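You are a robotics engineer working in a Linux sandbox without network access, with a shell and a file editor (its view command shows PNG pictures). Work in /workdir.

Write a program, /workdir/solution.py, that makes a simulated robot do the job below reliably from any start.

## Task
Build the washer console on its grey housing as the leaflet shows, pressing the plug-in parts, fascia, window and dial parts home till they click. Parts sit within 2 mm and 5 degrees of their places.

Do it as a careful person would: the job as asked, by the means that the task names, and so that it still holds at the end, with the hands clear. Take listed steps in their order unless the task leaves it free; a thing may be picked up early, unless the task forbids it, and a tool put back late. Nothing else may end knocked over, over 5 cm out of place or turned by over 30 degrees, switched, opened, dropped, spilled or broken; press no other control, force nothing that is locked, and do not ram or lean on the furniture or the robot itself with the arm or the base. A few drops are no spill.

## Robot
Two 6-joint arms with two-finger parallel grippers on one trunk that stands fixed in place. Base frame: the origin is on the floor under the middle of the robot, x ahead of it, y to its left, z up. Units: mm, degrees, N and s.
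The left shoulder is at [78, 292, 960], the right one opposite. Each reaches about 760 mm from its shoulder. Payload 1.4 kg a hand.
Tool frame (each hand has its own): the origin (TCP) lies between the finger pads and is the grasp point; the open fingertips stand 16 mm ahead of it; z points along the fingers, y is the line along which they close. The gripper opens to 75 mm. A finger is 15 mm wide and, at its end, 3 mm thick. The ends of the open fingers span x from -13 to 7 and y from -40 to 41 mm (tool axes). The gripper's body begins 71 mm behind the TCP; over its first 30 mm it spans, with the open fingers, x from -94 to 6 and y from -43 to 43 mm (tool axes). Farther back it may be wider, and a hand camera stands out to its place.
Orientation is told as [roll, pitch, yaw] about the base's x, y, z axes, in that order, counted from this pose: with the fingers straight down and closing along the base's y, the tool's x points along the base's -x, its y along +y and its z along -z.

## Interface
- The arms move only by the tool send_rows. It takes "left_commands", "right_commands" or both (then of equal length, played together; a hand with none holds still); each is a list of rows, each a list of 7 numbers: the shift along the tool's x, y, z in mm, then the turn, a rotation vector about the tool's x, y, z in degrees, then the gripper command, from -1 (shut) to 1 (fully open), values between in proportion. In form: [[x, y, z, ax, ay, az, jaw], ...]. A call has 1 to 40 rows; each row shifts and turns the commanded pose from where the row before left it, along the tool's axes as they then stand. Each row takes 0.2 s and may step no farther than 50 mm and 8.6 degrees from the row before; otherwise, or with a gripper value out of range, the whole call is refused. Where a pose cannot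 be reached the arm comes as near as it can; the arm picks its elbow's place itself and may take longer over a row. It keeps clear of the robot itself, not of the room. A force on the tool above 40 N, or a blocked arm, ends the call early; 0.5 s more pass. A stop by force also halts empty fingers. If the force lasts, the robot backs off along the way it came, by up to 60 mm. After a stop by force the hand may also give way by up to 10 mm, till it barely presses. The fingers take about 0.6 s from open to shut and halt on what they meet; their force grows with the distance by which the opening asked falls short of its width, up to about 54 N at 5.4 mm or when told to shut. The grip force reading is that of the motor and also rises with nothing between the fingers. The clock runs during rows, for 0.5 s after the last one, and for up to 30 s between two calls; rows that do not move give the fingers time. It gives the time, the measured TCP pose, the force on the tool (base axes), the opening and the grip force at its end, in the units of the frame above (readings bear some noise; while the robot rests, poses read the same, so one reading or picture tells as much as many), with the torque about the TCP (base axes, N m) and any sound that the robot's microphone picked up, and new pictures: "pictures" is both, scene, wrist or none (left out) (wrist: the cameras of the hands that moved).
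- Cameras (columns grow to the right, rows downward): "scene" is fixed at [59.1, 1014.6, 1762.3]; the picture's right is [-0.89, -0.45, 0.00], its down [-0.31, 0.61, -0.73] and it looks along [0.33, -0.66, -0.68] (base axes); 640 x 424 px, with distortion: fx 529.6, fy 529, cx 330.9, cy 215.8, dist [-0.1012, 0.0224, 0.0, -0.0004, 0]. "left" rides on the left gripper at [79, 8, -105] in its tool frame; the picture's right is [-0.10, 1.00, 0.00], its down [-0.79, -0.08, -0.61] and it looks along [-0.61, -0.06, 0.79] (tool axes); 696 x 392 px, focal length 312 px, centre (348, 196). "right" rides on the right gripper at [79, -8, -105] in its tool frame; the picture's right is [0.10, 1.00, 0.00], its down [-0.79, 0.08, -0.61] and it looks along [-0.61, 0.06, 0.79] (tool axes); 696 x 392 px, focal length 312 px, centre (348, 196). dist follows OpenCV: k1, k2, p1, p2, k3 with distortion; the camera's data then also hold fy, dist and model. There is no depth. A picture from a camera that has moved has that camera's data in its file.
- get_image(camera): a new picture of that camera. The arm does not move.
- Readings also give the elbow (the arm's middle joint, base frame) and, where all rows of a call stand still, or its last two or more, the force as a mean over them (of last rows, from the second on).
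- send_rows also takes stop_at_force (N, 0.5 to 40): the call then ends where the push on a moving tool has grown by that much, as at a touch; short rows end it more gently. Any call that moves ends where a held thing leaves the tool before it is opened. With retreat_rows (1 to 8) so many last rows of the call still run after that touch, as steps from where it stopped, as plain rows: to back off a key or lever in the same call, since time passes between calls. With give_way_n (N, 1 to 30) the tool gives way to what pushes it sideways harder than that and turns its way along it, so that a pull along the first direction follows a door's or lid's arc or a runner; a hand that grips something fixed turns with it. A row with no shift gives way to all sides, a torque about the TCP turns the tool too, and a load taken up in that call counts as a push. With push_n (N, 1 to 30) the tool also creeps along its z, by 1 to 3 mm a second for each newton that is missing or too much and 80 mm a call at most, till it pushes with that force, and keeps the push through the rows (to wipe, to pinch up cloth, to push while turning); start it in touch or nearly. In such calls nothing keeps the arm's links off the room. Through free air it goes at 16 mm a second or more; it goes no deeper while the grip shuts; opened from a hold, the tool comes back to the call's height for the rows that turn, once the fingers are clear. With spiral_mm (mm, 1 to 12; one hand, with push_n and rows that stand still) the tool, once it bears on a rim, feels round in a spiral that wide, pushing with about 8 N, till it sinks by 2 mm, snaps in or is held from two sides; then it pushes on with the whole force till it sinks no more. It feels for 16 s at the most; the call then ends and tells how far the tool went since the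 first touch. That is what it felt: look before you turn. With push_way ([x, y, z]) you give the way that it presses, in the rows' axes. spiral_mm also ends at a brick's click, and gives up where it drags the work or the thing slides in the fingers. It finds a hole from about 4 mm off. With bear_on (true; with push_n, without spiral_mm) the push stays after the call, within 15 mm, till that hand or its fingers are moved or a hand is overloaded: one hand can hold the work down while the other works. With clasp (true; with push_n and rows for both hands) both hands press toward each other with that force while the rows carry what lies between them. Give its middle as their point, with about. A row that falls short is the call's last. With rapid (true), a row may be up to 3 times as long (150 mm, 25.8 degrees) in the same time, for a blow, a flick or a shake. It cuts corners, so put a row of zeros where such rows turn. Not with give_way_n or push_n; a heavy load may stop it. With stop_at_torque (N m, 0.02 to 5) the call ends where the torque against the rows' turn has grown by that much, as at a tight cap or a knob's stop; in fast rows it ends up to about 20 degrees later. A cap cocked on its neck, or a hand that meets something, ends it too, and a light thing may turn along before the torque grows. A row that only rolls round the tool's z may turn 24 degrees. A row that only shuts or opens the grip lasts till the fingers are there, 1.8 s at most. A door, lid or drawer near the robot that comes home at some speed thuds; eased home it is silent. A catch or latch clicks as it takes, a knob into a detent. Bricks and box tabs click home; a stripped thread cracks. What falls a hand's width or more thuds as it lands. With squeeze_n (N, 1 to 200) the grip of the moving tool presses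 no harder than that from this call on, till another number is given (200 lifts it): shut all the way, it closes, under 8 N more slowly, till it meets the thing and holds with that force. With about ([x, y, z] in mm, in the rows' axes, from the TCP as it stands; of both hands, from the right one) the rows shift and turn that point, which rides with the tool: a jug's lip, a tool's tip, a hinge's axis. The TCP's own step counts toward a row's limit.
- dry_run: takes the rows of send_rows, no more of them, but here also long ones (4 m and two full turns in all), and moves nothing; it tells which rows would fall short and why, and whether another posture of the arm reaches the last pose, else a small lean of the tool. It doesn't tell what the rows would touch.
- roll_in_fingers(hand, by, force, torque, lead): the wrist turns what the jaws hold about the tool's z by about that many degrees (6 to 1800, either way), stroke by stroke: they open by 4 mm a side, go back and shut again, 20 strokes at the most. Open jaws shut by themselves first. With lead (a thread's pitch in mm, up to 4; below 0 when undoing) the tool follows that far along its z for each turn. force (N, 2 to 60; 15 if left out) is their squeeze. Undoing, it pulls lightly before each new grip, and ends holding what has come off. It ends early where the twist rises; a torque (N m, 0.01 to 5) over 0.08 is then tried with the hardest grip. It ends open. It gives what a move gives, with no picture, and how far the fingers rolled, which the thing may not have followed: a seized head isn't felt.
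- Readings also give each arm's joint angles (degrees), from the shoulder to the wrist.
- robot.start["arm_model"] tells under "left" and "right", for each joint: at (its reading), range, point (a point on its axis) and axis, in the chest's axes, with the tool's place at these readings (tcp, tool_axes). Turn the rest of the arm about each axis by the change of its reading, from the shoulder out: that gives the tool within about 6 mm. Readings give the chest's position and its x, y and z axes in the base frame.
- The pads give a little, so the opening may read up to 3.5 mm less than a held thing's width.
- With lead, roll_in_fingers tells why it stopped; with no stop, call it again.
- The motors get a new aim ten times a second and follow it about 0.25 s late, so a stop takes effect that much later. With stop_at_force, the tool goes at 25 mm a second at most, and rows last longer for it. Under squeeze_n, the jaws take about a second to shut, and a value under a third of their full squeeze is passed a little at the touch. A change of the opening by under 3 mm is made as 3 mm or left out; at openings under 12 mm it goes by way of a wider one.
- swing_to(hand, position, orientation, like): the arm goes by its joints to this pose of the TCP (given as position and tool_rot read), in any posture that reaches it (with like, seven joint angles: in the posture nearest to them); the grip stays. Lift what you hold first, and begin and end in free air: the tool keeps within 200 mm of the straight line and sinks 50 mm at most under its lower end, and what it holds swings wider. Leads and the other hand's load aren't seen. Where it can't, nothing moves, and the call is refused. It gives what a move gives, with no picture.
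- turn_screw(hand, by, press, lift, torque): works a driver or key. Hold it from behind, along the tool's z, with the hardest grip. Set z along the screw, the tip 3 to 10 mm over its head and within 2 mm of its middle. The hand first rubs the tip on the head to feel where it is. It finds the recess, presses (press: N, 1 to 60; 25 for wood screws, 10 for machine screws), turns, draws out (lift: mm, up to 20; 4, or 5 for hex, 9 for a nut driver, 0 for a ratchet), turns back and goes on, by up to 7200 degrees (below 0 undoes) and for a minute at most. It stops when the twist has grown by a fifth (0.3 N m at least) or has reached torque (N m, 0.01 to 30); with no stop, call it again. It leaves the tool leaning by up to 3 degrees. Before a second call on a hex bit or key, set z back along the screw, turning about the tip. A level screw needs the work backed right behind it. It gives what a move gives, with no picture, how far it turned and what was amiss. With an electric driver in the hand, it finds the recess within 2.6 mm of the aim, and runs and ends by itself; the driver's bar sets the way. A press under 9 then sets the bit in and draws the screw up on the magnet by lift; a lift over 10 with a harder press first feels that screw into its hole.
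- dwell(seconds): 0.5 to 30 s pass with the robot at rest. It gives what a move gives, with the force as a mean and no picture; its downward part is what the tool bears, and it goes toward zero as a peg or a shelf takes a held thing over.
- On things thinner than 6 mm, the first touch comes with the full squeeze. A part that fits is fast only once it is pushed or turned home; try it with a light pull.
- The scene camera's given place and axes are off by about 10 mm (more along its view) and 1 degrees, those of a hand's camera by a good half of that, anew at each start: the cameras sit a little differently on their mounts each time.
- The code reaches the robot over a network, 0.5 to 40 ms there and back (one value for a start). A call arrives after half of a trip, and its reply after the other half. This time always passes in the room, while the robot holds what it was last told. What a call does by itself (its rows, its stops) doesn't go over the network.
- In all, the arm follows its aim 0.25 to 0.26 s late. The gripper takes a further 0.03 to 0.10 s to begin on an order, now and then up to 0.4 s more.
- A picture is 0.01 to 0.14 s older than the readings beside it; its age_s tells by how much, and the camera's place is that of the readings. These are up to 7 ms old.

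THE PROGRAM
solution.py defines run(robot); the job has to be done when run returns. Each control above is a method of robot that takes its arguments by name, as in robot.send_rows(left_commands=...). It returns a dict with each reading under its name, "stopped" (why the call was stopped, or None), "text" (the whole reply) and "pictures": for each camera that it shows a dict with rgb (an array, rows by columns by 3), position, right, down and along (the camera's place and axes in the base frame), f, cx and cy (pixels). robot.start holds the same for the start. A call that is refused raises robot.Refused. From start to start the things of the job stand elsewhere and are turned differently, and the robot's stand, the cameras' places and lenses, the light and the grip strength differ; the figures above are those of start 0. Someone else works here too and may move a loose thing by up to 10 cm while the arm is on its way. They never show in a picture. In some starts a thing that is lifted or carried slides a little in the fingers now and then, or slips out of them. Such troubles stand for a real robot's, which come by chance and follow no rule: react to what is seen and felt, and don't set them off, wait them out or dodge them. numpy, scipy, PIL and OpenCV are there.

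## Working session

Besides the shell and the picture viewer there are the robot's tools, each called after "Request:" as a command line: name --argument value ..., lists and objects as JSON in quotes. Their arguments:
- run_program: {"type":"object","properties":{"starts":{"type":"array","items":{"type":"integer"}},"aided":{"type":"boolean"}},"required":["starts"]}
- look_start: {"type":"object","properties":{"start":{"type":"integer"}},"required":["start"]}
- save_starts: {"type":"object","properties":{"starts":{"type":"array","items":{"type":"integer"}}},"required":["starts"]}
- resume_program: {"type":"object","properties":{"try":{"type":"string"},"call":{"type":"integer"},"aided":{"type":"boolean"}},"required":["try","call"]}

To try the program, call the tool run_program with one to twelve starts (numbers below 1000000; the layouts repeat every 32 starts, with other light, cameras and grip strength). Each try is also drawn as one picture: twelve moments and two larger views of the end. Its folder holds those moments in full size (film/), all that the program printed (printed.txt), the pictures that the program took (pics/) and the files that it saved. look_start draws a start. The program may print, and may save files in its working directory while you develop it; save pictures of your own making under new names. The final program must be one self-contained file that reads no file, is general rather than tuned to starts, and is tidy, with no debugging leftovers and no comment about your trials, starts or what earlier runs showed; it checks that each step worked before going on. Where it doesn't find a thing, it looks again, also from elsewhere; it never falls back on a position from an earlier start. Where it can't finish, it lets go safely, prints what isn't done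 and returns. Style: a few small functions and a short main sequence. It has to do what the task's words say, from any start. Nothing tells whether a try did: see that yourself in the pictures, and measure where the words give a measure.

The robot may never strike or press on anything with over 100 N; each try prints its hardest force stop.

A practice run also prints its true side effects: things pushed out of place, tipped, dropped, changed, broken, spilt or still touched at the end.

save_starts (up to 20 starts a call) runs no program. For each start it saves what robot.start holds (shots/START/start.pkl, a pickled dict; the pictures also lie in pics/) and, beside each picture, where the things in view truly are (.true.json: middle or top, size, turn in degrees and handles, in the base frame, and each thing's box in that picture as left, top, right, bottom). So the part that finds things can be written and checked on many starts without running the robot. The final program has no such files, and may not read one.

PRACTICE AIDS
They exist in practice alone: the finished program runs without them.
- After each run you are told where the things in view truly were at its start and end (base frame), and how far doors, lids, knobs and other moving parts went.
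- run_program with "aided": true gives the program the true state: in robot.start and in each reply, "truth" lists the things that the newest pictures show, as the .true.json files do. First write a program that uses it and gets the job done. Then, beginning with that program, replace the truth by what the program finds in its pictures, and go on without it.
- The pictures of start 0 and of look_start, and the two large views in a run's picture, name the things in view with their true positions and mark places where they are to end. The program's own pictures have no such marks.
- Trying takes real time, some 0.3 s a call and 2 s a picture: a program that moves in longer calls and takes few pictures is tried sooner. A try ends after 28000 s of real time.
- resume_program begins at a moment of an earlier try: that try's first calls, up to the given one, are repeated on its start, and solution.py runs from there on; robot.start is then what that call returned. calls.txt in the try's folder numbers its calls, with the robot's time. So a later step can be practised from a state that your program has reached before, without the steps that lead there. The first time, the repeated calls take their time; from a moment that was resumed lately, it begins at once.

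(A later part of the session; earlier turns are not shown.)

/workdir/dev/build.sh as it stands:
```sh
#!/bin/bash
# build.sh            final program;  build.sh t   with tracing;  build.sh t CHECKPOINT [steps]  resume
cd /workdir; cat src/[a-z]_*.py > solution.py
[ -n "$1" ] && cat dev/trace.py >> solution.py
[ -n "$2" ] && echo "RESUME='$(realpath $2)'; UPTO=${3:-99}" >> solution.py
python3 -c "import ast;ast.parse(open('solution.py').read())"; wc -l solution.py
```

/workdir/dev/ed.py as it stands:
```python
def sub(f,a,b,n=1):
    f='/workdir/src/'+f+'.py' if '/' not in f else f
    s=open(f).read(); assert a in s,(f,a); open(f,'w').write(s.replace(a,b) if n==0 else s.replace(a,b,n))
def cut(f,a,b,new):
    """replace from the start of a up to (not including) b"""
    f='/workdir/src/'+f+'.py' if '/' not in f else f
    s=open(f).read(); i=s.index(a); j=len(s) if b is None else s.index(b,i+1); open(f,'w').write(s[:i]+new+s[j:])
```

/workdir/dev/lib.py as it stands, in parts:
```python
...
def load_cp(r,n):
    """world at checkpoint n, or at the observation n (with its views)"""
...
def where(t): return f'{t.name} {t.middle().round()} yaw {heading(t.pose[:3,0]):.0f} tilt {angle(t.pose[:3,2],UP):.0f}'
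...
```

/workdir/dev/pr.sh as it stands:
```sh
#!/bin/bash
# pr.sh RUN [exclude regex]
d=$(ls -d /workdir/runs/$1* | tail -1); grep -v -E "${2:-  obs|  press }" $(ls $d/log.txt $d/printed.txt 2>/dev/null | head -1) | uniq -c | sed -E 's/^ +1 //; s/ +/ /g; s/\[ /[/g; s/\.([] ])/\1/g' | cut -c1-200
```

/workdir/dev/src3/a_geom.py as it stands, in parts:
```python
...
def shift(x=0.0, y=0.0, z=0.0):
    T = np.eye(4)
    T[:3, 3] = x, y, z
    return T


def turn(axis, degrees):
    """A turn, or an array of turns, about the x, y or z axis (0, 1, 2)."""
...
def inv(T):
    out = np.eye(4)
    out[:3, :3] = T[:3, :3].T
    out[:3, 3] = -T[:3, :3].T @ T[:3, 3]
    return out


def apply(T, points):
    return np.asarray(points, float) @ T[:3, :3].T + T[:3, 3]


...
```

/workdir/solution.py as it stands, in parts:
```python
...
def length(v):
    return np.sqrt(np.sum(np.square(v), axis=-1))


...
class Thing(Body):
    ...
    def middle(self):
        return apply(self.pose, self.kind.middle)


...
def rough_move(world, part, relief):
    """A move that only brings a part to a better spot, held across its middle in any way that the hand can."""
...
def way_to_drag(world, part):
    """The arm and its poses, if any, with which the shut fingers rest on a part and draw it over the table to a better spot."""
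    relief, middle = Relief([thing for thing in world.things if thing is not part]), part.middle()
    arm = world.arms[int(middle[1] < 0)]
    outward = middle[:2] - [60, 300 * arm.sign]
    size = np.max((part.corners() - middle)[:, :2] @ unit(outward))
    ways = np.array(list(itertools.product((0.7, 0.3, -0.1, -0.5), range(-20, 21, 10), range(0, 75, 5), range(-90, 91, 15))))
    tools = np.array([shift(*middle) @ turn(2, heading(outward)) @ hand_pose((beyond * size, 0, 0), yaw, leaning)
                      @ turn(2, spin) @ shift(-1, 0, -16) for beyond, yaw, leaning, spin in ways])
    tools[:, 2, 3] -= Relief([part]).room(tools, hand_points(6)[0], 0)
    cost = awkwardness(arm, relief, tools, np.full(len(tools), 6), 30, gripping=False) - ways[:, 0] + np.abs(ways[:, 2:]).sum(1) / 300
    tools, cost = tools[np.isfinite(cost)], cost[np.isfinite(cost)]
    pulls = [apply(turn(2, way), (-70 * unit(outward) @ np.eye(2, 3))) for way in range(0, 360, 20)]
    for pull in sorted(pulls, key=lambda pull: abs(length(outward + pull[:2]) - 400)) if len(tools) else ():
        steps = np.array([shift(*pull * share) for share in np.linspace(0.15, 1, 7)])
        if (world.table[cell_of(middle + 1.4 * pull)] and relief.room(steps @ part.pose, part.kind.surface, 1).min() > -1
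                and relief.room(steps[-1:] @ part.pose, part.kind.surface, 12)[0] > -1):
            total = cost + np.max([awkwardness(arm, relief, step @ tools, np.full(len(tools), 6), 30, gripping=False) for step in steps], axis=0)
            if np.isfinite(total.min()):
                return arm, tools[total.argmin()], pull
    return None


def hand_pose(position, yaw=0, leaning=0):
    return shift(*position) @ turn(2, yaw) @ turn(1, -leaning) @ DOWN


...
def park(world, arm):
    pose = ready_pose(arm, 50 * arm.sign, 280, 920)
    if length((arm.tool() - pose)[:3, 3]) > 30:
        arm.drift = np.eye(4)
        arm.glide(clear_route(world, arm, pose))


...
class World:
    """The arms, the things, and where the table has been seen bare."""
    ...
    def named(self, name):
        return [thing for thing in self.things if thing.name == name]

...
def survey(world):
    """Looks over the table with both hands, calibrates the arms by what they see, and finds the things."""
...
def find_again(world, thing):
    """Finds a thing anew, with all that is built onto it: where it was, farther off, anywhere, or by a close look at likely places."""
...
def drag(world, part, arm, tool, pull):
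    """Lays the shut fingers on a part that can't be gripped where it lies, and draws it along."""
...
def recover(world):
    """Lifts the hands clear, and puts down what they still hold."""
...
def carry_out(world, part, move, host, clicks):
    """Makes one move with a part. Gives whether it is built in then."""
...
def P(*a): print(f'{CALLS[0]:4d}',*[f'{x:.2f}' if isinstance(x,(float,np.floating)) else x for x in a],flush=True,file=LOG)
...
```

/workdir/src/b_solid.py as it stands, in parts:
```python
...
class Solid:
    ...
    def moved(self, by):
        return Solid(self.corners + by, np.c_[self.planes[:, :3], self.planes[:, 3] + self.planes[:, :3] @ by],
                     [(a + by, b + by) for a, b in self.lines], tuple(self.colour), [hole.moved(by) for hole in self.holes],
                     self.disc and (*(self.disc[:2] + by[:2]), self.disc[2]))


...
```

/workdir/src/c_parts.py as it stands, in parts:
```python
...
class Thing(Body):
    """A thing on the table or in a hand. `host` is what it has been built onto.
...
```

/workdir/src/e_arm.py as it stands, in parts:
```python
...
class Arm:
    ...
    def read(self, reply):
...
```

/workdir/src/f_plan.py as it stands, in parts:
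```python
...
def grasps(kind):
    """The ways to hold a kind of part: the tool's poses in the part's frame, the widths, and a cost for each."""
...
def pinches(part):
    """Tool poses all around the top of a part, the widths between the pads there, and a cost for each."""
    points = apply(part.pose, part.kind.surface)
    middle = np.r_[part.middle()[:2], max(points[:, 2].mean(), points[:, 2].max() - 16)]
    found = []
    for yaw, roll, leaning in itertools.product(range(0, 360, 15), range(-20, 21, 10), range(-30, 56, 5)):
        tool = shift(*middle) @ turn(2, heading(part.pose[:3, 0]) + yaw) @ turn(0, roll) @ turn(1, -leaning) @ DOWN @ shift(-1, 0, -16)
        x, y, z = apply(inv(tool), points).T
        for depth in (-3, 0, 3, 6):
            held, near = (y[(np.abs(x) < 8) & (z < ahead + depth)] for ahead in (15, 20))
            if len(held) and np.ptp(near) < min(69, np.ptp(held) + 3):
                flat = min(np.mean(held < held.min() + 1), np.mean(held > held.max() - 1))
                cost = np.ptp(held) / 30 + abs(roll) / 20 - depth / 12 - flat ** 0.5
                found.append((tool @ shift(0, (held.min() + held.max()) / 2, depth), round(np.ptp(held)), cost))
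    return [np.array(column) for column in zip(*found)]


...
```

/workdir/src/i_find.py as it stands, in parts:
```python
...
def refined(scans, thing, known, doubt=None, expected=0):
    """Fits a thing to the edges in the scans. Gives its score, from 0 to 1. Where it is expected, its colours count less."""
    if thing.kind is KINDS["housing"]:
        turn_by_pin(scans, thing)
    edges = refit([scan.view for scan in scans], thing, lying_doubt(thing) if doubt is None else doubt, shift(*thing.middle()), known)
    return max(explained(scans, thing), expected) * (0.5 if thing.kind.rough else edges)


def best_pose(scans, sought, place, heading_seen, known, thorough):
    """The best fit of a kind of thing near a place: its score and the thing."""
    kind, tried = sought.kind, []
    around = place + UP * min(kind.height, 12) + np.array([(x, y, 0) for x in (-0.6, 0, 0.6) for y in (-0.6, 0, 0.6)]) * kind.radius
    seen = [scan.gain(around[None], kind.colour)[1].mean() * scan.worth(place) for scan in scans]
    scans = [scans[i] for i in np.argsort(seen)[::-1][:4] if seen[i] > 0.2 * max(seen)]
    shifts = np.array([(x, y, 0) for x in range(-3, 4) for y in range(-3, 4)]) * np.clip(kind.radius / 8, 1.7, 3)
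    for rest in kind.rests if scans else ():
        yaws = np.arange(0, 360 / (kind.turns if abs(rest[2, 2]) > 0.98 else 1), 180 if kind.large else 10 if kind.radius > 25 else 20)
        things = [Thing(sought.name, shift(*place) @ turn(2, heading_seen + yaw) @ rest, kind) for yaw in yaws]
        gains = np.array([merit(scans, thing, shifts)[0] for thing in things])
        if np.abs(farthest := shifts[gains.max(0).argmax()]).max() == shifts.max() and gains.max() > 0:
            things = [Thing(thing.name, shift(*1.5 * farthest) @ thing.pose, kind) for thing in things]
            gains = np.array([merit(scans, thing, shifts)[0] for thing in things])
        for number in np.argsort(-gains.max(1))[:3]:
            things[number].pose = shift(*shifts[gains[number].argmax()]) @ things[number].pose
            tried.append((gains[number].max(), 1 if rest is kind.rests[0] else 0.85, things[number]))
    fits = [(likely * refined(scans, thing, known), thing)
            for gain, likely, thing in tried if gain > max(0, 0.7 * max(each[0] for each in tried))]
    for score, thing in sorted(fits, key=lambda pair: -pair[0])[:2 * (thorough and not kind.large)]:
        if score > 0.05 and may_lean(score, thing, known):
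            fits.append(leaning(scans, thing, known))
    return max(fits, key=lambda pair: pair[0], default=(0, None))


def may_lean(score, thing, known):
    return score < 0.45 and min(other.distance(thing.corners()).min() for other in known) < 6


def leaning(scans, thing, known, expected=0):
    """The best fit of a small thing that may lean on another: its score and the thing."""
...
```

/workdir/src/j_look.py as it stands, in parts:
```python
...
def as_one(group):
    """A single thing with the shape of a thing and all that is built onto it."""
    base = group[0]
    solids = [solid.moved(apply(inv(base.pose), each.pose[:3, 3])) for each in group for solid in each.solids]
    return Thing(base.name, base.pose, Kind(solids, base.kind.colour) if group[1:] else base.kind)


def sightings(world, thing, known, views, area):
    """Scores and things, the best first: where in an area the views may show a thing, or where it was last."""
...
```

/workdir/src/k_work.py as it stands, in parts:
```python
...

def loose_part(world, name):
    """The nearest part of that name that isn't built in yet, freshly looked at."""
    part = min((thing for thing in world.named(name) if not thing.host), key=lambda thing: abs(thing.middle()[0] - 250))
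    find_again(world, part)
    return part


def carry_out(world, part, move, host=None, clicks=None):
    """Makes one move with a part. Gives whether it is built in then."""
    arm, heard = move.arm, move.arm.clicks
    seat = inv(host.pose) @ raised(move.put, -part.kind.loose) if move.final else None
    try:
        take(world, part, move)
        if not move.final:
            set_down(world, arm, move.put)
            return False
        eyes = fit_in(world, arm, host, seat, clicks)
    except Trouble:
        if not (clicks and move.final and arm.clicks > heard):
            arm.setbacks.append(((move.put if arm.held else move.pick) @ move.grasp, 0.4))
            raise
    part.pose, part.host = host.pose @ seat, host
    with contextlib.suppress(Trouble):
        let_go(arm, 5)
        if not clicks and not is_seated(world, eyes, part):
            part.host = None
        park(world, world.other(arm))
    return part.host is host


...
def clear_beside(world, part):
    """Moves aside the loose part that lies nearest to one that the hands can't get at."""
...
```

```bash
cd /workdir; export OMP_NUM_THREADS=1; cat > /tmp/e.py <<'EOF'
exec(open('/workdir/dev/ed.py').read())
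sub('f_plan','''    """Tool poses all around the top of a part, the widths between the pads there, and a cost for each."""''','''    """Tool poses at a part's grips and all around its top, the widths between the pads there, and a cost for each."""''')
sub('f_plan','''points[:, 2].max() - 16)]
    found = []
''','''points[:, 2].max() - 16)]
    found = [(part.pose @ hold, width, cost - 0.5) for hold, width, cost in zip(*grasps(part.kind))]
''')
EOF
python3 /tmp/e.py; time python3 dev/virtual.py 5 4 26
```

```text
5 moves 29
  key frame [705. 284. 746.] yaw 117 tilt 0: ROUGH left w 34 via [404. 486.] tilt 0 leans 45 45 yaw -33 cost 1.1 | left w 22 final leans 20 20 yaw -63 cost 0.1
  capacitor [742.  -0. 745.] yaw -140 tilt 90: CLEAR fascia 22 right w 26 via [ 440. -438.] tilt 0 leans 50 50 yaw 2 | DRAG [-64.07 -28.19   0.  ] lean 60 roll 0.87 leeway [4.77] [ 6.66  1.84 10.41] | ROUGH right w 19 via [ 373. -516.] tilt 90 leans 45 45 yaw 40 cost 0.9 | right w 18 via [ 385. -502.] tilt 90 leans 0 0 yaw 40 cost 0.0 | right w 18 final leans 35 55 yaw -120 cost 0.7
  light ring [ 800. -350.  751.] yaw -37 tilt 0: DRAG [-69.84   4.76   0.  ] lean 65 roll 0.88 leeway [10.51] [14.05 -1.9  17.45] | right w 41 final leans 45 45 yaw 8 cost 0.5
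4 moves 27
  key frame [671. 178. 745.] yaw 82 tilt 0: ROUGH left w 31 via [464. 336.] tilt 0 leans 31 32 yaw 106 cost 1.9 | left w 22 final leans 35 35 yaw 52 cost 0.2
  knob [ 764. -471.  749.] yaw -4 tilt 0: DRAG [-68.02  16.53   0.  ] lean 60 roll -0.75 leeway [10.62] [11.46 -1.86 13.91] | right w 34 final leans 40 40 yaw -19 cost 0.4
26 moves 26
  relay [414. 504. 747.] yaw 179 tilt 89: left w 19 via [385. 478.] tilt 90 leans 1 0 yaw 89 cost 0.0 | left w 19 via [380. 486.] tilt 0 leans 35 55 yaw 120 cost 0.5 | left w 19 final leans 5 5 yaw 60 cost 0.0
  knob [ 781. -227.  749.] yaw -9 tilt 0: DRAG [-69.64  -7.05   0.  ] lean 60 roll -0.87 leeway [15.02] [11.09  2.11 14.2 ] | right w 34 final leans 45 45 yaw 6 cost 0.3
real	5m23.334s
user	5m9.351s
sys	0m1.606s
```

```bash
cd /workdir; export OMP_NUM_THREADS=1; cat > /tmp/e.py <<'EOF'
exec(open('/workdir/dev/ed.py').read())
sub('f_plan','itertools.product((0.7, 0.3, -0.1, -0.5), range','itertools.product((8, 5, 2, -3, -8, -14), range')
sub('f_plan','hand_pose((beyond * size, 0, 0), yaw','hand_pose((size + beyond, 0, 0), yaw')
sub('f_plan','gripping=False) - ways[:, 0] + np.abs','gripping=False) - ways[:, 0] / 8 + np.abs')
EOF
python3 /tmp/e.py; cat > dev/dragtest.py <<'EOF'
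def _run(robot):
    w=World(robot); survey(w)
    for name in ('knob','light ring','capacitor'):
        part=w.named(name)[0]
        if min(length(part.middle()[:2]-[60,-300]),length(part.middle()[:2]-[60,300]))>700:
            for k in range(5):
                try:
                    find_again(w,part)
                    if part.middle()[0]<600: break
                    move=rough_move(w,part)
                    if move and move.cost<6: P('rough',move.cost); carry_out(w,part,move)
                    elif way:=way_to_drag(w,part): drag(w,part,*way)
                    else: clear_beside(w,part)
                except Trouble: recover(w)
    for a in w.arms: park(w,a)
EOF
dev/build.sh t; cat dev/dragtest.py >> solution.py
```

```text
2222 solution.py
```

Request:
run_program --starts '[4,26,5]' --aided true

```text
start 4: the program ran to its end; ended at 273 s after 126 calls; force stops 0; side effects: none; picture: runs/052_start4/film.png
truly, at the start (base frame, mm): console housing middle [525.0, -101.0, 749.0], turned -89.0 degrees; circuit board middle [436.0, -82.0, 763.0], turned -93.0 degrees; key frame middle [671.0, 179.0, 746.0], turned -98.0 degrees; red push key middle [355.0, -414.0, 755.0], turned -9.0 degrees; blue push key middle [342.0, -79.0, 755.0], turned 70.0 degrees; grey push key middle [382.0, 84.0, 755.0], turned 75.0 degrees; grey push key middle [682.0, -221.0, 755.0], turned 50.0 degrees; grey push key middle [381.0, -93.0, 755.0], turned 101.0 degrees; green push key middle [339.0, 3.0, 755.0], turned -33.0 degrees; light ring middle [642.0, -320.0, 751.0], turned -129.0 degrees; console fascia middle [605.0, -100.0, 756.0], turned -90.0 degrees; relay middle [595.0, 310.0, 747.0], turned -18.0 degrees; relay middle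 [594.0, 73.0, 747.0], turned 27.0 degrees; film capacitor middle [369.0, -136.0, 745.0], turned 138.0 degrees; buzzer middle [660.0, 55.0, 748.0], turned 72.0 degrees; time display middle [360.0, 209.0, 746.0], turned 84.0 degrees
truly, at the end (base frame, mm): console housing middle [525.0, -101.0, 749.0], turned -89.0 degrees; circuit board middle [436.0, -82.0, 763.0], turned -93.0 degrees; key frame middle [671.0, 179.0, 746.0], turned -98.0 degrees; red push key middle [355.0, -414.0, 755.0], turned -9.0 degrees; blue push key middle [342.0, -79.0, 755.0], turned 70.0 degrees; grey push key middle [382.0, 84.0, 755.0], turned 75.0 degrees; grey push key middle [682.0, -221.0, 755.0], turned 50.0 degrees; grey push key middle [381.0, -93.0, 755.0], turned 101.0 degrees; green push key middle [339.0, 3.0, 755.0], turned -33.0 degrees; light ring middle [642.0, -320.0, 751.0], turned -129.0 degrees; console fascia middle [605.0, -100.0, 756.0], turned -90.0 degrees; relay middle [595.0, 310.0, 747.0], turned -18.0 degrees; relay middle [594.0, 73.0, 747.0], turned 27.0 degrees; film capacitor middle [369.0, -136.0, 745.0], turned 138.0 degrees; buzzer middle [660.0, 55.0, 748.0], turned 72.0 degrees; time display middle [360.0, 209.0, 746.0], turned 84.0 degrees
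cpu 108 real 257 mem 623; drag knob

start 26: the program ran to its end; ended at 287 s after 129 calls; force stops 0; side effects: none; picture: runs/052_start26/film.png
truly, at the start (base frame, mm): console housing middle [478.0, 121.0, 749.0], turned -90.0 degrees; circuit board middle [378.0, 87.0, 763.0], turned -89.0 degrees; key frame middle [562.0, 396.0, 746.0], turned -97.0 degrees; red push key middle [291.0, 53.0, 755.0], turned 133.0 degrees; blue push key middle [307.0, 247.0, 755.0], turned -50.0 degrees; grey push key middle [268.0, 236.0, 755.0], turned 117.0 degrees; grey push key middle [324.0, 148.0, 755.0], turned -9.0 degrees; grey push key middle [306.0, 94.0, 755.0], turned -179.0 degrees; green push key middle [348.0, 305.0, 755.0], turned 102.0 degrees; light ring middle [302.0, -182.0, 751.0], turned 164.0 degrees; console fascia middle [570.0, 118.0, 756.0], turned -93.0 degrees; relay middle [414.0, 504.0, 747.0], turned 180.0 degrees; relay middle [468.0, 514.0, 747.0], turned -61.0 degrees; film capacitor middle [648.0, 400.0, 745.0], turned -125.0 degrees; buzzer middle [656.0, 5.0, 748.0], turned -12.0 degrees; time display middle [349.0, 405.0, 746.0], turned 125.0 degrees
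truly, at the end (base frame, mm): console housing middle [478.0, 121.0, 749.0], turned -90.0 degrees; circuit board middle [378.0, 87.0, 763.0], turned -89.0 degrees; key frame middle [562.0, 396.0, 746.0], turned -97.0 degrees; red push key middle [291.0, 53.0, 755.0], turned 133.0 degrees; blue push key middle [307.0, 247.0, 755.0], turned -50.0 degrees; grey push key middle [268.0, 236.0, 755.0], turned 117.0 degrees; grey push key middle [324.0, 148.0, 755.0], turned -9.0 degrees; grey push key middle [306.0, 94.0, 755.0], turned -179.0 degrees; green push key middle [348.0, 305.0, 755.0], turned 102.0 degrees; light ring middle [302.0, -182.0, 751.0], turned 164.0 degrees; console fascia middle [570.0, 118.0, 756.0], turned -93.0 degrees; relay middle [414.0, 504.0, 747.0], turned 180.0 degrees; relay middle [468.0, 514.0, 747.0], turned -61.0 degrees; buzzer middle [656.0, 5.0, 748.0], turned -12.0 degrees; time display middle [349.0, 405.0, 746.0], turned 125.0 degrees; display window middle [479.0, -188.0, 754.0], turned -91.0 degrees
cpu 109 real 266 mem 623; drag knob

start 5: the program ran to its end; ended at 635 s after 277 calls; force stops 0; side effects: none; picture: runs/052_start5/film.png
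truly, at the start (base frame, mm): console housing middle [567.0, 7.0, 749.0], turned -92.0 degrees; circuit board middle [480.0, 2.0, 762.0], turned 91.0 degrees; key frame middle [705.0, 286.0, 746.0], turned -63.0 degrees; red push key middle [347.0, -33.0, 755.0], turned -73.0 degrees; blue push key middle [482.0, 231.0, 755.0], turned 137.0 degrees; grey push key middle [391.0, 184.0, 755.0], turned -56.0 degrees; grey push key middle [407.0, -88.0, 755.0], turned 46.0 degrees; grey push key middle [407.0, 283.0, 755.0], turned -170.0 degrees; green push key middle [359.0, -98.0, 755.0], turned 139.0 degrees; light ring middle [802.0, -349.0, 751.0], turned -64.0 degrees; console fascia middle [676.0, 26.0, 756.0], turned -88.0 degrees; relay middle [399.0, 137.0, 747.0], turned 137.0 degrees; relay middle [348.0, 127.0, 747.0], turned 164.0 degrees; film capacitor middle [741.0, 1.0, 745.0], turned -140.0 degrees; buzzer middle [447.0, 194.0, 748.0], turned 173.0 degrees; time display middle [448.0, 346.0, 746.0], turned -104.0 degrees
truly, at the end (base frame, mm): console housing middle [567.0, 7.0, 749.0], turned -92.0 degrees; circuit board middle [480.0, 2.0, 762.0], turned 91.0 degrees; key frame middle [705.0, 286.0, 746.0], turned -63.0 degrees; blue push key middle [482.0, 231.0, 755.0], turned 137.0 degrees; grey push key middle [407.0, 283.0, 755.0], turned -170.0 degrees; light ring middle [440.0, -373.0, 751.0], turned -121.0 degrees; console fascia middle [368.0, -424.0, 756.0], turned -90.0 degrees; film capacitor middle [378.0, 448.0, 745.0], turned -6.0 degrees; buzzer middle [447.0, 194.0, 748.0], turned 173.0 degrees; time display middle [448.0, 346.0, 746.0], turned -104.0 degrees; selector rotor middle [465.0, -294.0, 750.0], turned -126.0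 degrees; display window middle [608.0, -298.0, 754.0], turned -91.0 degrees; dial bezel middle [568.0, -423.0, 745.0], turned 57.0 degrees; programme grip middle [710.0, -269.0, 749.0], turned -107.0 degrees
cpu 145 real 418 mem 623; drag light ring; drag capacitor; drag capacitor
```

```bash
cd /workdir; for s in 4 26 5; do echo == $s; dev/pr.sh 052_start$s | grep -v "clear way" | cut -c1-160; done
```

```text
== 4
 62 SURVEY unknown [] fascia [604 -101 756] yaw -90 tilt 0 housing [524 -102 748] yaw -90 tilt 0 board [436 -82 763] yaw -94 tilt 0
 62 CHECKPOINT survey cpu 94 real 190 mem 623
 71 found knob [763 -471 749] yaw 11 tilt 1 moved 0.2 0 best 0.60
 71 DRAG knob right [-68 16.5 0 ] lean 65 roll -0.78 [24.4 -5 14.8]
 75 there edges 0.36 share 0.92 moved [0.6 -0.2 -0 ]
 78 there edges 0.30 share 0.87 moved [0.4 0.7 0 ]
 91 found knob [704 -459 749] yaw 10 tilt 0 moved 9.7 0 best 0.41
 91 rough 0.81
 95 there edges 0.44 share 0.92 moved [0.5 0 -0 ]
 101 there edges 0.41 share 0.91 moved [0.8 0 0 ]
 104 shut 32.50
 106 taken w 32.50 in hand [0.8 0.1 0.4 -0.1 -1 0 ]
 109 guess 0.47 [-1.1 -0 0.2 0 0.2 -0 ]
 109 load [0.4 0.1 -1 -0.3 0.5 0.1] sup 0.46 base 0.60 w 32.50
 124 found knob [382 -485 749] yaw 39 tilt 1 moved 0.9 0 best 0.56
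== 26
 62 SURVEY unknown [] fascia [570 118 756] yaw -93 tilt 0 housing [478 120 748] yaw -90 tilt 0 board [378 87 763] yaw -89 tilt 0
 62 CHECKPOINT survey cpu 95 real 194 mem 623
 71 found knob [780 -227 749] yaw -0 tilt 0 moved 0.9 0 best 0.69
 71 DRAG knob right [-69.6 -7.1 0 ] lean 65 roll -0.78 [24.6 3.4 14.7]
 75 there edges 0.41 share 0.90 moved [0.3 -0.1 -0 ]
 79 there edges 0.41 share 0.87 moved [0.4 -0.3 -0 ]
 92 found knob [716 -234 749] yaw -0 tilt 0 moved 4.8 0 best 0.63
 92 rough 0.70
 96 there edges 0.49 share 0.90 moved [0.5 -0.2 -0 ]
 104 there edges 0.46 share 0.87 moved [0.6 -0.3 0 ]
 106 shut 32.90
 108 taken w 32.90 in hand [1.8 0.1 1.1 0.1 0.7 -0.4]
 111 guess 0.51 [-0.6 -0.1 0.1 0.1 -0.2 -0.1]
 111 load [0.2 -0 -0.3 -0.1 0.5 0.1] sup 0.50 base 0.68 w 32.90
 127 found knob [320 -70 749] yaw 0 tilt 0 moved 1.6 0 best 0.63
== 5
 62 SURVEY unknown [] fascia [676 25 756] yaw -88 tilt 0 housing [568 6 748] yaw -92 tilt 0 board [480 1 762] yaw 91 tilt 2
 62 CHECKPOINT survey cpu 94 real 189 mem 623
 71 found light ring [801 -349 751] yaw -0 tilt 0 moved 1.0 0 best 0.78
 71 DRAG light ring right [-69.8 4.6 0 ] lean 70 roll 0.91 [28.3 -2.9 16.1]
 75 there edges 0.53 share 0.94 moved [0.8 0.8 -0 ]
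 79 there edges 0.48 share 0.91 moved [0.6 0.4 -0 ]
 92 found light ring [762 -348 751] yaw 0 tilt 0 moved 29.9 0 best 0.74
 92 rough 1.76
 96 there edges 0.62 share 0.94 moved [-0.3 0.1 -0 ]
 102 there edges 0.50 share 0.93 moved [-0 -0.1 0 ]
 106 shut 39.50
 108 taken w 39.50 in hand [-3.6 -0.1 -1.4 0.2 1.4 -0.1]
 111 guess 0.74 [-0.3 -0.2 0 0.1 -0.1 -0.1]
 111 load [0.5 -0.2 -0.4 0.1 -1.3 0.3] sup 0.74 base 0.00 w 39.50
 128 found light ring [440 -373 751] yaw -60 tilt 1 moved 0.2 0 best 0.57
 137 found capacitor [742 0 745] yaw -139 tilt 90 moved 0.6 0 best 0.51
 148 found fascia [677 24 756] yaw -88 tilt 0 moved 0.7 0 best 0.72
 154 there edges 0.86 share 0.95 moved [-0.1 0.7 -0 ]
 161 there edges 0.72 share 0.97 moved [-0.2 -0.1 -0 ]
 165 shut 26.00
 167 taken w 25.70 in hand [-0.9 0.6 -0.2 -0.8 2.3 -0.3]
 170 guess 0.34 [-0.3 5.7 0.2 3.5 0.2 0.5]
 171 load [-1.3 0.2 3.5 -0.8 0.4 0 ] sup 0.24 base 0.00 w 25.70
 190 found capacitor [742 -0 745] yaw -140 tilt 90 moved 0.9 1 best 0.71
 190 DRAG capacitor right [-64.1 -28.2 0 ] lean 60 roll 0.87 [13.7 5 9.4]
 198 there edges 0.69 share 0.92 moved [1.1 0.4 -0 ]
 202 there edges 0.57 share 0.88 moved [1.9 0.9 -0 ]
 215 found capacitor [735 3 745] yaw 33 tilt 90 moved 62.5 173 best 0.44
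 215 DRAG capacitor left [-64.1 28.2 0 ] lean 60 roll -0.87 [19.4 -7.5 8.3]
 221 there edges 0.37 share 0.79 moved [-0.7 -0.2 -0 ]
 224 there edges 0.29 share 0.74 moved [1.3 0.4 -0 ]
 237 found capacitor [689 21 745] yaw -126 tilt 90 moved 19.4 163 best 0.71
 237 rough 1.09
 241 there edges 0.83 share 0.94 moved [0.5 0.2 -0 ]
 249 there edges 0.79 share 0.92 moved [0.6 -0.1 0 ]
 253 shut 16.90
 255 taken w 16.90 in hand [-1.3 -0.1 0.2 0.1 -2.7 0 ]
 258 guess 0.49 [-0 -0.4 0.8 -1.8 0.1 -0 ]
 258 load [-0.3 0 -0.3 -0.1 0.4 -0 ] sup 0.45 base 0.00 w 16.90
 275 found capacitor [379 449 745] yaw -5 tilt 90 moved 1.9 1 best 0.61
```

```bash
cd /workdir; export OMP_NUM_THREADS=1; cat dev/refine.py; ls runs/052_start5/my | grep pkl | tr '\n' ' '; python3 dev/zoomthing.py 052_start5 capacitor 4 30 5 221x 224x 221 224 190x 237x 241x 249
```

```text
# refine.py NAME [max views]: per-face corrections of a model from the recorded observations
import sys; exec(open('/workdir/dev/lib.py').read())
def prims(solids):
    for s in solids:
        yield s
        yield from prims(s.holes)
def own_edges(s,eye):
    h,s.holes=s.holes,(); e=s.edges(eye); s.holes=h; return e
def collect(name,most,far):
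    out=[]
    for d in sorted(glob.glob('/workdir/runs/0[3-9]*')):
        if d.split('/')[-1]<'037': continue
        for f in sorted(glob.glob(d+'/my/*.pkl')):
            st=pickle.load(open(f,'rb'))
            for i,(side,pic,pose,width) in enumerate(st['views']):
                for k,(n,p,h) in enumerate(st['things']):
                    if n==name:
                        loc=apply(inv(pose)@p,KINDS[n].middle)
                        if 60<loc[2] and length(loc)<far and abs(loc[0]/loc[2])<.95 and abs(loc[1]/loc[2])<.5:
                            out.append((d.split('/')[-1],int(f[-8:-4]),side,k,unit(apply(inv(p),pose[:3,3])-KINDS[n].middle),any(a['held']==k for a in st['arms']),h is not None))
    rng=np.random.default_rng(0); rng.shuffle(out); chosen=[]
    for th in (0.35,0.2,0.1,0.03):
        for o in out:
            if len(chosen)<most and all(length(o[4]-c[4])>th or o[5]!=c[5] for c in chosen): chosen.append(o)
    return chosen
def refine(name,most=40,least=0.3,built=True):
    kind=KINDS[name]; P=list(prims(kind.solids)); n=6*len(P); H=np.eye(n)/1.0**2; g=np.zeros(n); sups=[]
    for run,call,side,k,_,held,hosted in collect(name,most,170+kind.radius):
        if hosted and not built: continue
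        w=load_cp(run,call); v=w.arms[side=='right'].view; t=w.things[k]; others=[b for b in w.things if b is not t and not b.kind.rough]
        start=t.pose.copy(); s=refit([v],t,np.r_[.7,.7,.7,np.full(3,30/kind.radius)],shift(*t.middle()),others)
        if s<least: continue
        sups.append(s); o=Outline(v,t,others); o.measure(3); miss,pts,grad=o.misses(); eye=apply(inv(t.pose),v.pose[:3,3]); gl=grad@t.pose[:3,:3]; J=np.zeros((len(miss),n))
        for i,p in enumerate(P):
            E=own_edges(p,eye); on=(length(o.local[:,None]-E[:,:3])<1e-6).any(1); L=o.local[on]; lo,hi=p.corners.min(0),p.corners.max(0)
            if p.disc:
                rad=unit(L[:,:2]-p.disc[:2]); J[on,6*i:6*i+2]=gl[on,:2]; J[on,6*i+2]=np.sum(gl[on,:2]*rad,1)/2
                J[on,6*i+4]=gl[on,2]*(abs(L[:,2]-lo[2])<1e-6); J[on,6*i+5]=gl[on,2]*(abs(L[:,2]-hi[2])<1e-6)
            else:
                for a in range(3): J[on,6*i+2*a]=gl[on,a]*(abs(L[:,a]-lo[a])<1e-6); J[on,6*i+2*a+1]=gl[on,a]*(abs(L[:,a]-hi[a])<1e-6)
        Jp=np.c_[grad,np.radians(np.cross(pts-t.middle(),grad))]; W=o.weight/(1+(miss/2.5)**2)**2/1.2**2
        A=Jp.T@(Jp*W[:,None])+np.diag(np.r_[[.6]*3,[30/kind.radius]*3]**-2.); B=J.T@(Jp*W[:,None])
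        H+=J.T@(J*W[:,None])-B@np.linalg.solve(A,B.T); g+=J.T@(W*miss)-B@np.linalg.solve(A,Jp.T@(W*miss))
    d=-np.linalg.solve(H,g).reshape(-1,6); sd=np.sqrt(1/np.diag(H)).reshape(-1,6)
    print(name,len(sups),'views, support',np.round(np.mean(sups),3))
    for p,e,s in zip(P,d,sd):
        lo,hi=p.corners.min(0),p.corners.max(0); f=lambda a,b,c:f'{a:7.1f}{b:+5.1f}' if c<.33 else f'{a:7.1f}  .  '
        if s.min()<.33: print('  disc' if p.disc else '  box ',*([f(p.disc[0],e[0],s[0]),f(p.disc[1],e[1],s[1]),'|',f(2*p.disc[2],e[2],s[2])] if p.disc else [f(lo[0],e[0],s[0]),f(hi[0],e[1],s[1]),'|',f(lo[1],e[2],s[2]),f(hi[1],e[3],s[3])]),'|',f(lo[2],e[4],s[4]),f(hi[2],e[5],s[5]))
if __name__=='__main__':
    for name in sys.argv[1:]: refine(name)
0065.pkl 0068.pkl 0071.pkl 0075.pkl 0079.pkl 0086.pkl 0089.pkl 0092.pkl 0096.pkl 0102.pkl 0108.pkl 0111.pkl 0113.pkl 0121.pkl 0125.pkl 0128.pkl 0131.pkl 0134.pkl 0137.pkl 0142.pkl 0145.pkl 0148.pkl 0154.pkl 0161.pkl 0167.pkl 0170.pkl 0171.pkl 0175.pkl 0184.pkl 0187.pkl 0190.pkl 0198.pkl 0202.pkl 0209.pkl 0212.pkl 0215.pkl 0221.pkl 0224.pkl 0231.pkl 0234.pkl 0237.pkl 0241.pkl 0249.pkl 0255.pkl 0258.pkl 0260.pkl 0268.pkl 0272.pkl 0275.pkl 
```

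View /workdir/v/a.png

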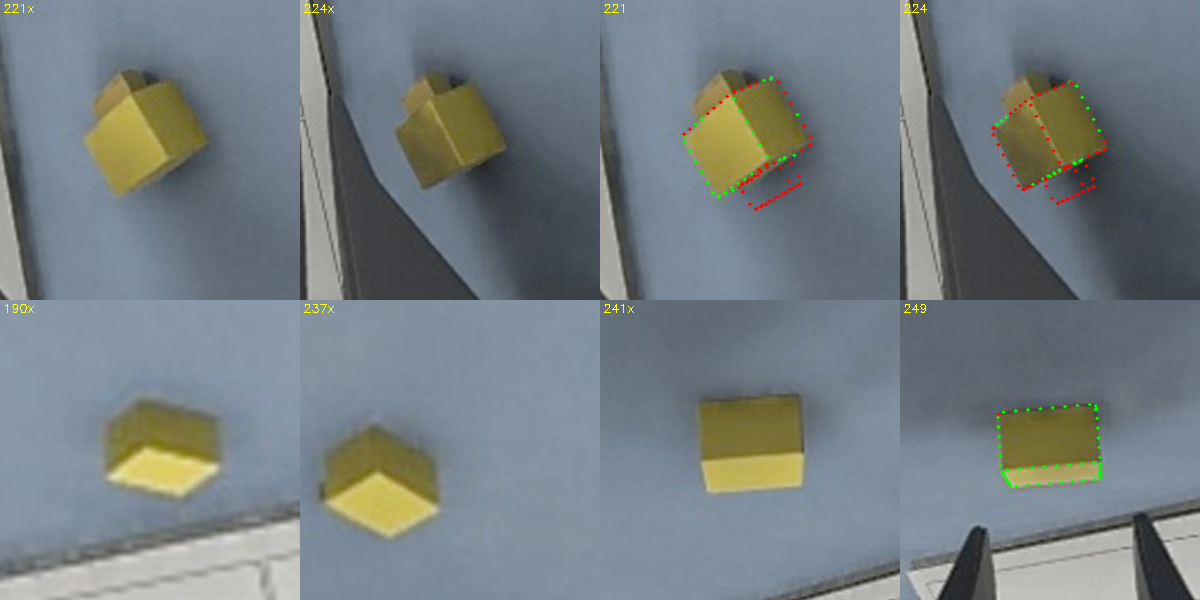

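```bash
cd /workdir; export OMP_NUM_THREADS=1; cat > /tmp/t.py <<'EOF'
exec(open('/workdir/dev/lib.py').read())
views=[]
for n in (209,212,215):
    w=load_cp('052_start5',n); views.append(w.view)
t=w.named('capacitor')[0]; known=[x for x in w.things if x is not t]
for spot,reach in((t.middle(),160),(np.array([735,3,745.]),30)):
    t0=time.time(); f=sightings(w,as_one([t]),known,views,spot[:2]+np.array([[-1],[1]])*(reach+t.kind.radius)); print([(round(s,2),where(x)) for s,x in f],time.time()-t0)
EOF
python3 /tmp/t.py; cat > /tmp/e.py <<'EOF'
exec(open('/workdir/dev/ed.py').read())
sub('i_find','''    for score, thing in sorted(fits, key=lambda pair: -pair[0])[:2 * (thorough and not kind.large)]:
        if score > 0.05 and may_lean(score, thing, known):
            fits.append(leaning(scans, thing, known))
''','''    for score, thing in sorted(fits, key=lambda pair: -pair[0])[:2 * (thorough and not kind.large)]:
        if score > 0.05 and may_lean(score, thing, known):
            fits.append(leaning(scans, thing, known))
        if score > 0.15 and abs(thing.pose[2, 2]) < 0.98:
            body = shift(*apply(thing.pose, kind.solids[0].middle))
            twin = Thing(thing.name, body @ turn(2, 180) @ inv(body) @ thing.pose, kind)
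            fits.append((0.9 * refined(scans, twin, known), twin))
''')
EOF
python3 /tmp/e.py; python3 /tmp/t.py
```

```text
[(np.float64(0.56), 'capacitor [739.  -2. 745.] yaw -139 tilt 90')] 1.9726712703704834
[(np.float64(0.56), 'capacitor [739.  -2. 745.] yaw -139 tilt 90')] 1.2008497714996338
[(np.float64(0.56), 'capacitor [739.  -2. 745.] yaw -139 tilt 90')] 2.041734457015991
[(np.float64(0.56), 'capacitor [739.  -2. 745.] yaw -139 tilt 90')] 1.316894292831421
```

```bash
cd /workdir; export OMP_NUM_THREADS=1; sed -i 's/fits.append((0.9 \* refined(scans, twin, known), twin))/fits.append((0.85 * refined(scans, twin, known), twin))/' src/i_find.py; cat > /tmp/t.py <<'EOF'
exec(open('/workdir/dev/lib.py').read())
views=[]
for n in (209,212,215):
    w=load_cp('052_start5',n); views.append(w.view)
t=w.named('capacitor')[0]; known=[x for x in w.things if x is not t]
print(where(t))
_r=refined
def refined(s,t,*a,**k):
    r=_r(s,t,*a,**k); print('   ',round(r,2),where(t)); return r
for spot,reach in((t.middle(),160),(t.middle()+[1,1,0],160),(t.middle(),30)):
    t0=time.time(); f=sightings(w,as_one([t]),known,views,spot[:2]+np.array([[-1],[1]])*(reach+t.kind.radius)); print([(round(s,2),where(x)) for s,x in f],time.time()-t0)
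EOF
python3 /tmp/t.py
```

```text
capacitor [681. -27. 745.] yaw -140 tilt 90
    0.0 capacitor [681. -27. 745.] yaw -140 tilt 90
    0.56 capacitor [739.  -2. 745.] yaw -139 tilt 90
    0.53 capacitor [739.  -2. 745.] yaw -145 tilt 90
    0.53 capacitor [739.  -2. 745.] yaw -134 tilt 90
    0.17 capacitor [736.  -3. 749.] yaw -174 tilt 90
    0.14 capacitor [735.  -4. 749.] yaw 161 tilt 90
    0.16 capacitor [734.   1. 749.] yaw -113 tilt 90
    0.17 capacitor [736.  -2. 750.] yaw 122 tilt 180
    0.18 capacitor [736.  -2. 750.] yaw 139 tilt 180
    0.14 capacitor [735.  -2. 750.] yaw 105 tilt 180
    0.38 capacitor [735.   3. 745.] yaw 40 tilt 90
    0.37 capacitor [735.   3. 745.] yaw 37 tilt 90
[(np.float64(0.56), 'capacitor [739.  -2. 745.] yaw -139 tilt 90')] 1.8567638397216797
    0.0 capacitor [681. -27. 745.] yaw -140 tilt 90
    0.56 capacitor [739.  -2. 745.] yaw -139 tilt 90
    0.53 capacitor [739.  -2. 745.] yaw -145 tilt 90
    0.53 capacitor [739.  -2. 745.] yaw -134 tilt 90
    0.18 capacitor [736.  -3. 749.] yaw 170 tilt 90
    0.15 capacitor [735.  -4. 749.] yaw 127 tilt 90
    0.16 capacitor [734.   1. 749.] yaw -122 tilt 90
    0.16 capacitor [736.  -2. 750.] yaw 122 tilt 180
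    0.18 capacitor [736.  -2. 750.] yaw 139 tilt 180
    0.14 capacitor [736.  -1. 750.] yaw 104 tilt 180
    0.39 capacitor [735.   3. 745.] yaw 40 tilt 90
    0.37 capacitor [735.   3. 745.] yaw 37 tilt 90
[(np.float64(0.56), 'capacitor [739.  -2. 745.] yaw -139 tilt 90')] 1.553884506225586
    0.0 capacitor [681. -27. 745.] yaw -140 tilt 90
    0.12 capacitor [731.  -4. 750.] yaw 122 tilt 0
    0.12 capacitor [731.  -5. 750.] yaw 138 tilt 0
    0.09 capacitor [729.  -4. 750.] yaw 99 tilt 0
    0.1 capacitor [730.  -3. 749.] yaw 80 tilt 90
    0.13 capacitor [732.  -1. 749.] yaw -85 tilt 90
    0.09 capacitor [729.  -3. 749.] yaw 25 tilt 90
    0.25 capacitor [735.  -2. 745.] yaw 123 tilt 90
    0.23 capacitor [733.  -0. 745.] yaw 102 tilt 90
    0.21 capacitor [735.   0. 745.] yaw 78 tilt 90
    0.12 capacitor [731.  -5. 750.] yaw 138 tilt 0
    0.12 capacitor [731.  -4. 750.] yaw 121 tilt 0
    0.11 capacitor [733.  -6. 750.] yaw 160 tilt 0
    0.16 capacitor [734.   1. 749.] yaw -109 tilt 90
    0.14 capacitor [733.  -1. 749.] yaw -93 tilt 90
    0.17 capacitor [733.   1. 749.] yaw -49 tilt 90
    0.16 capacitor [735.  -2. 750.] yaw 122 tilt 180
    0.13 capacitor [732.  -2. 750.] yaw 78 tilt 180
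    0.18 capacitor [736.  -2. 750.] yaw 139 tilt 180
    0.4 capacitor [740.   0. 745.] yaw -55 tilt 90
    0.37 capacitor [740.   1. 745.] yaw -78 tilt 90
    0.38 capacitor [735.   3. 745.] yaw 40 tilt 90
    0.25 capacitor [735.  -2. 745.] yaw 123 tilt 90
    0.23 capacitor [734.  -0. 745.] yaw 102 tilt 90
    0.18 capacitor [736.  -3. 749.] yaw 40 tilt 90
    0.16 capacitor [734.   1. 749.] yaw -118 tilt 90
    0.14 capacitor [733.  -1. 749.] yaw -59 tilt 90
    0.16 capacitor [736.  -2. 750.] yaw 122 tilt 180
    0.18 capacitor [736.  -2. 750.] yaw 139 tilt 180
    0.14 capacitor [735.  -3. 750.] yaw 105 tilt 180
    0.56 capacitor [739.  -2. 745.] yaw -139 tilt 90
    0.4 capacitor [740.   0. 745.] yaw -54 tilt 90
    0.38 capacitor [735.   3. 745.] yaw 40 tilt 90
    0.38 capacitor [736.   3. 745.] yaw 31 tilt 90
    0.35 capacitor [735.   2. 745.] yaw 48 tilt 90
    0.18 capacitor [736.  -3. 749.] yaw 161 tilt 90
    0.15 capacitor [735.  -4. 749.] yaw 129 tilt 90
    0.16 capacitor [734.   1. 749.] yaw -119 tilt 90
    0.17 capacitor [736.  -2. 750.] yaw 122 tilt 180
    0.18 capacitor [736.  -2. 750.] yaw 139 tilt 180
    0.14 capacitor [736.  -1. 750.] yaw 104 tilt 180
    0.56 capacitor [739.  -2. 745.] yaw -139 tilt 90
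    0.56 capacitor [739.  -2. 745.] yaw -142 tilt 90
[(np.float64(0.48), 'capacitor [739.  -2. 745.] yaw -139 tilt 90'), (np.float64(0.48), 'capacitor [739.  -2. 745.] yaw -139 tilt 90'), (np.float64(0.34), 'capacitor [740.   0. 745.] yaw -55 tilt 90'), (np.float64(0.11), 'capacitor [732.  -1. 749.] yaw -85 tilt 90')] 4.856967210769653
```

```bash
cd /workdir; export OMP_NUM_THREADS=1; cat > /tmp/e.py <<'EOF'
exec(open('/workdir/dev/ed.py').read())
cut('k_work','def loose_part(','def carry_out(','''def loose_part(world, name):
    """The nearest part of that name that isn't built in yet, freshly looked at, and once more if it had moved."""
    part = min((thing for thing in world.named(name) if not thing.host), key=lambda thing: abs(thing.middle()[0] - 250))
    before = part.middle()
    find_again(world, part)
    if length(part.middle() - before) > 20:
        find_again(world, part)
    return part


''')
EOF
python3 /tmp/e.py; dev/build.sh t
```

```text
2229 solution.py
```

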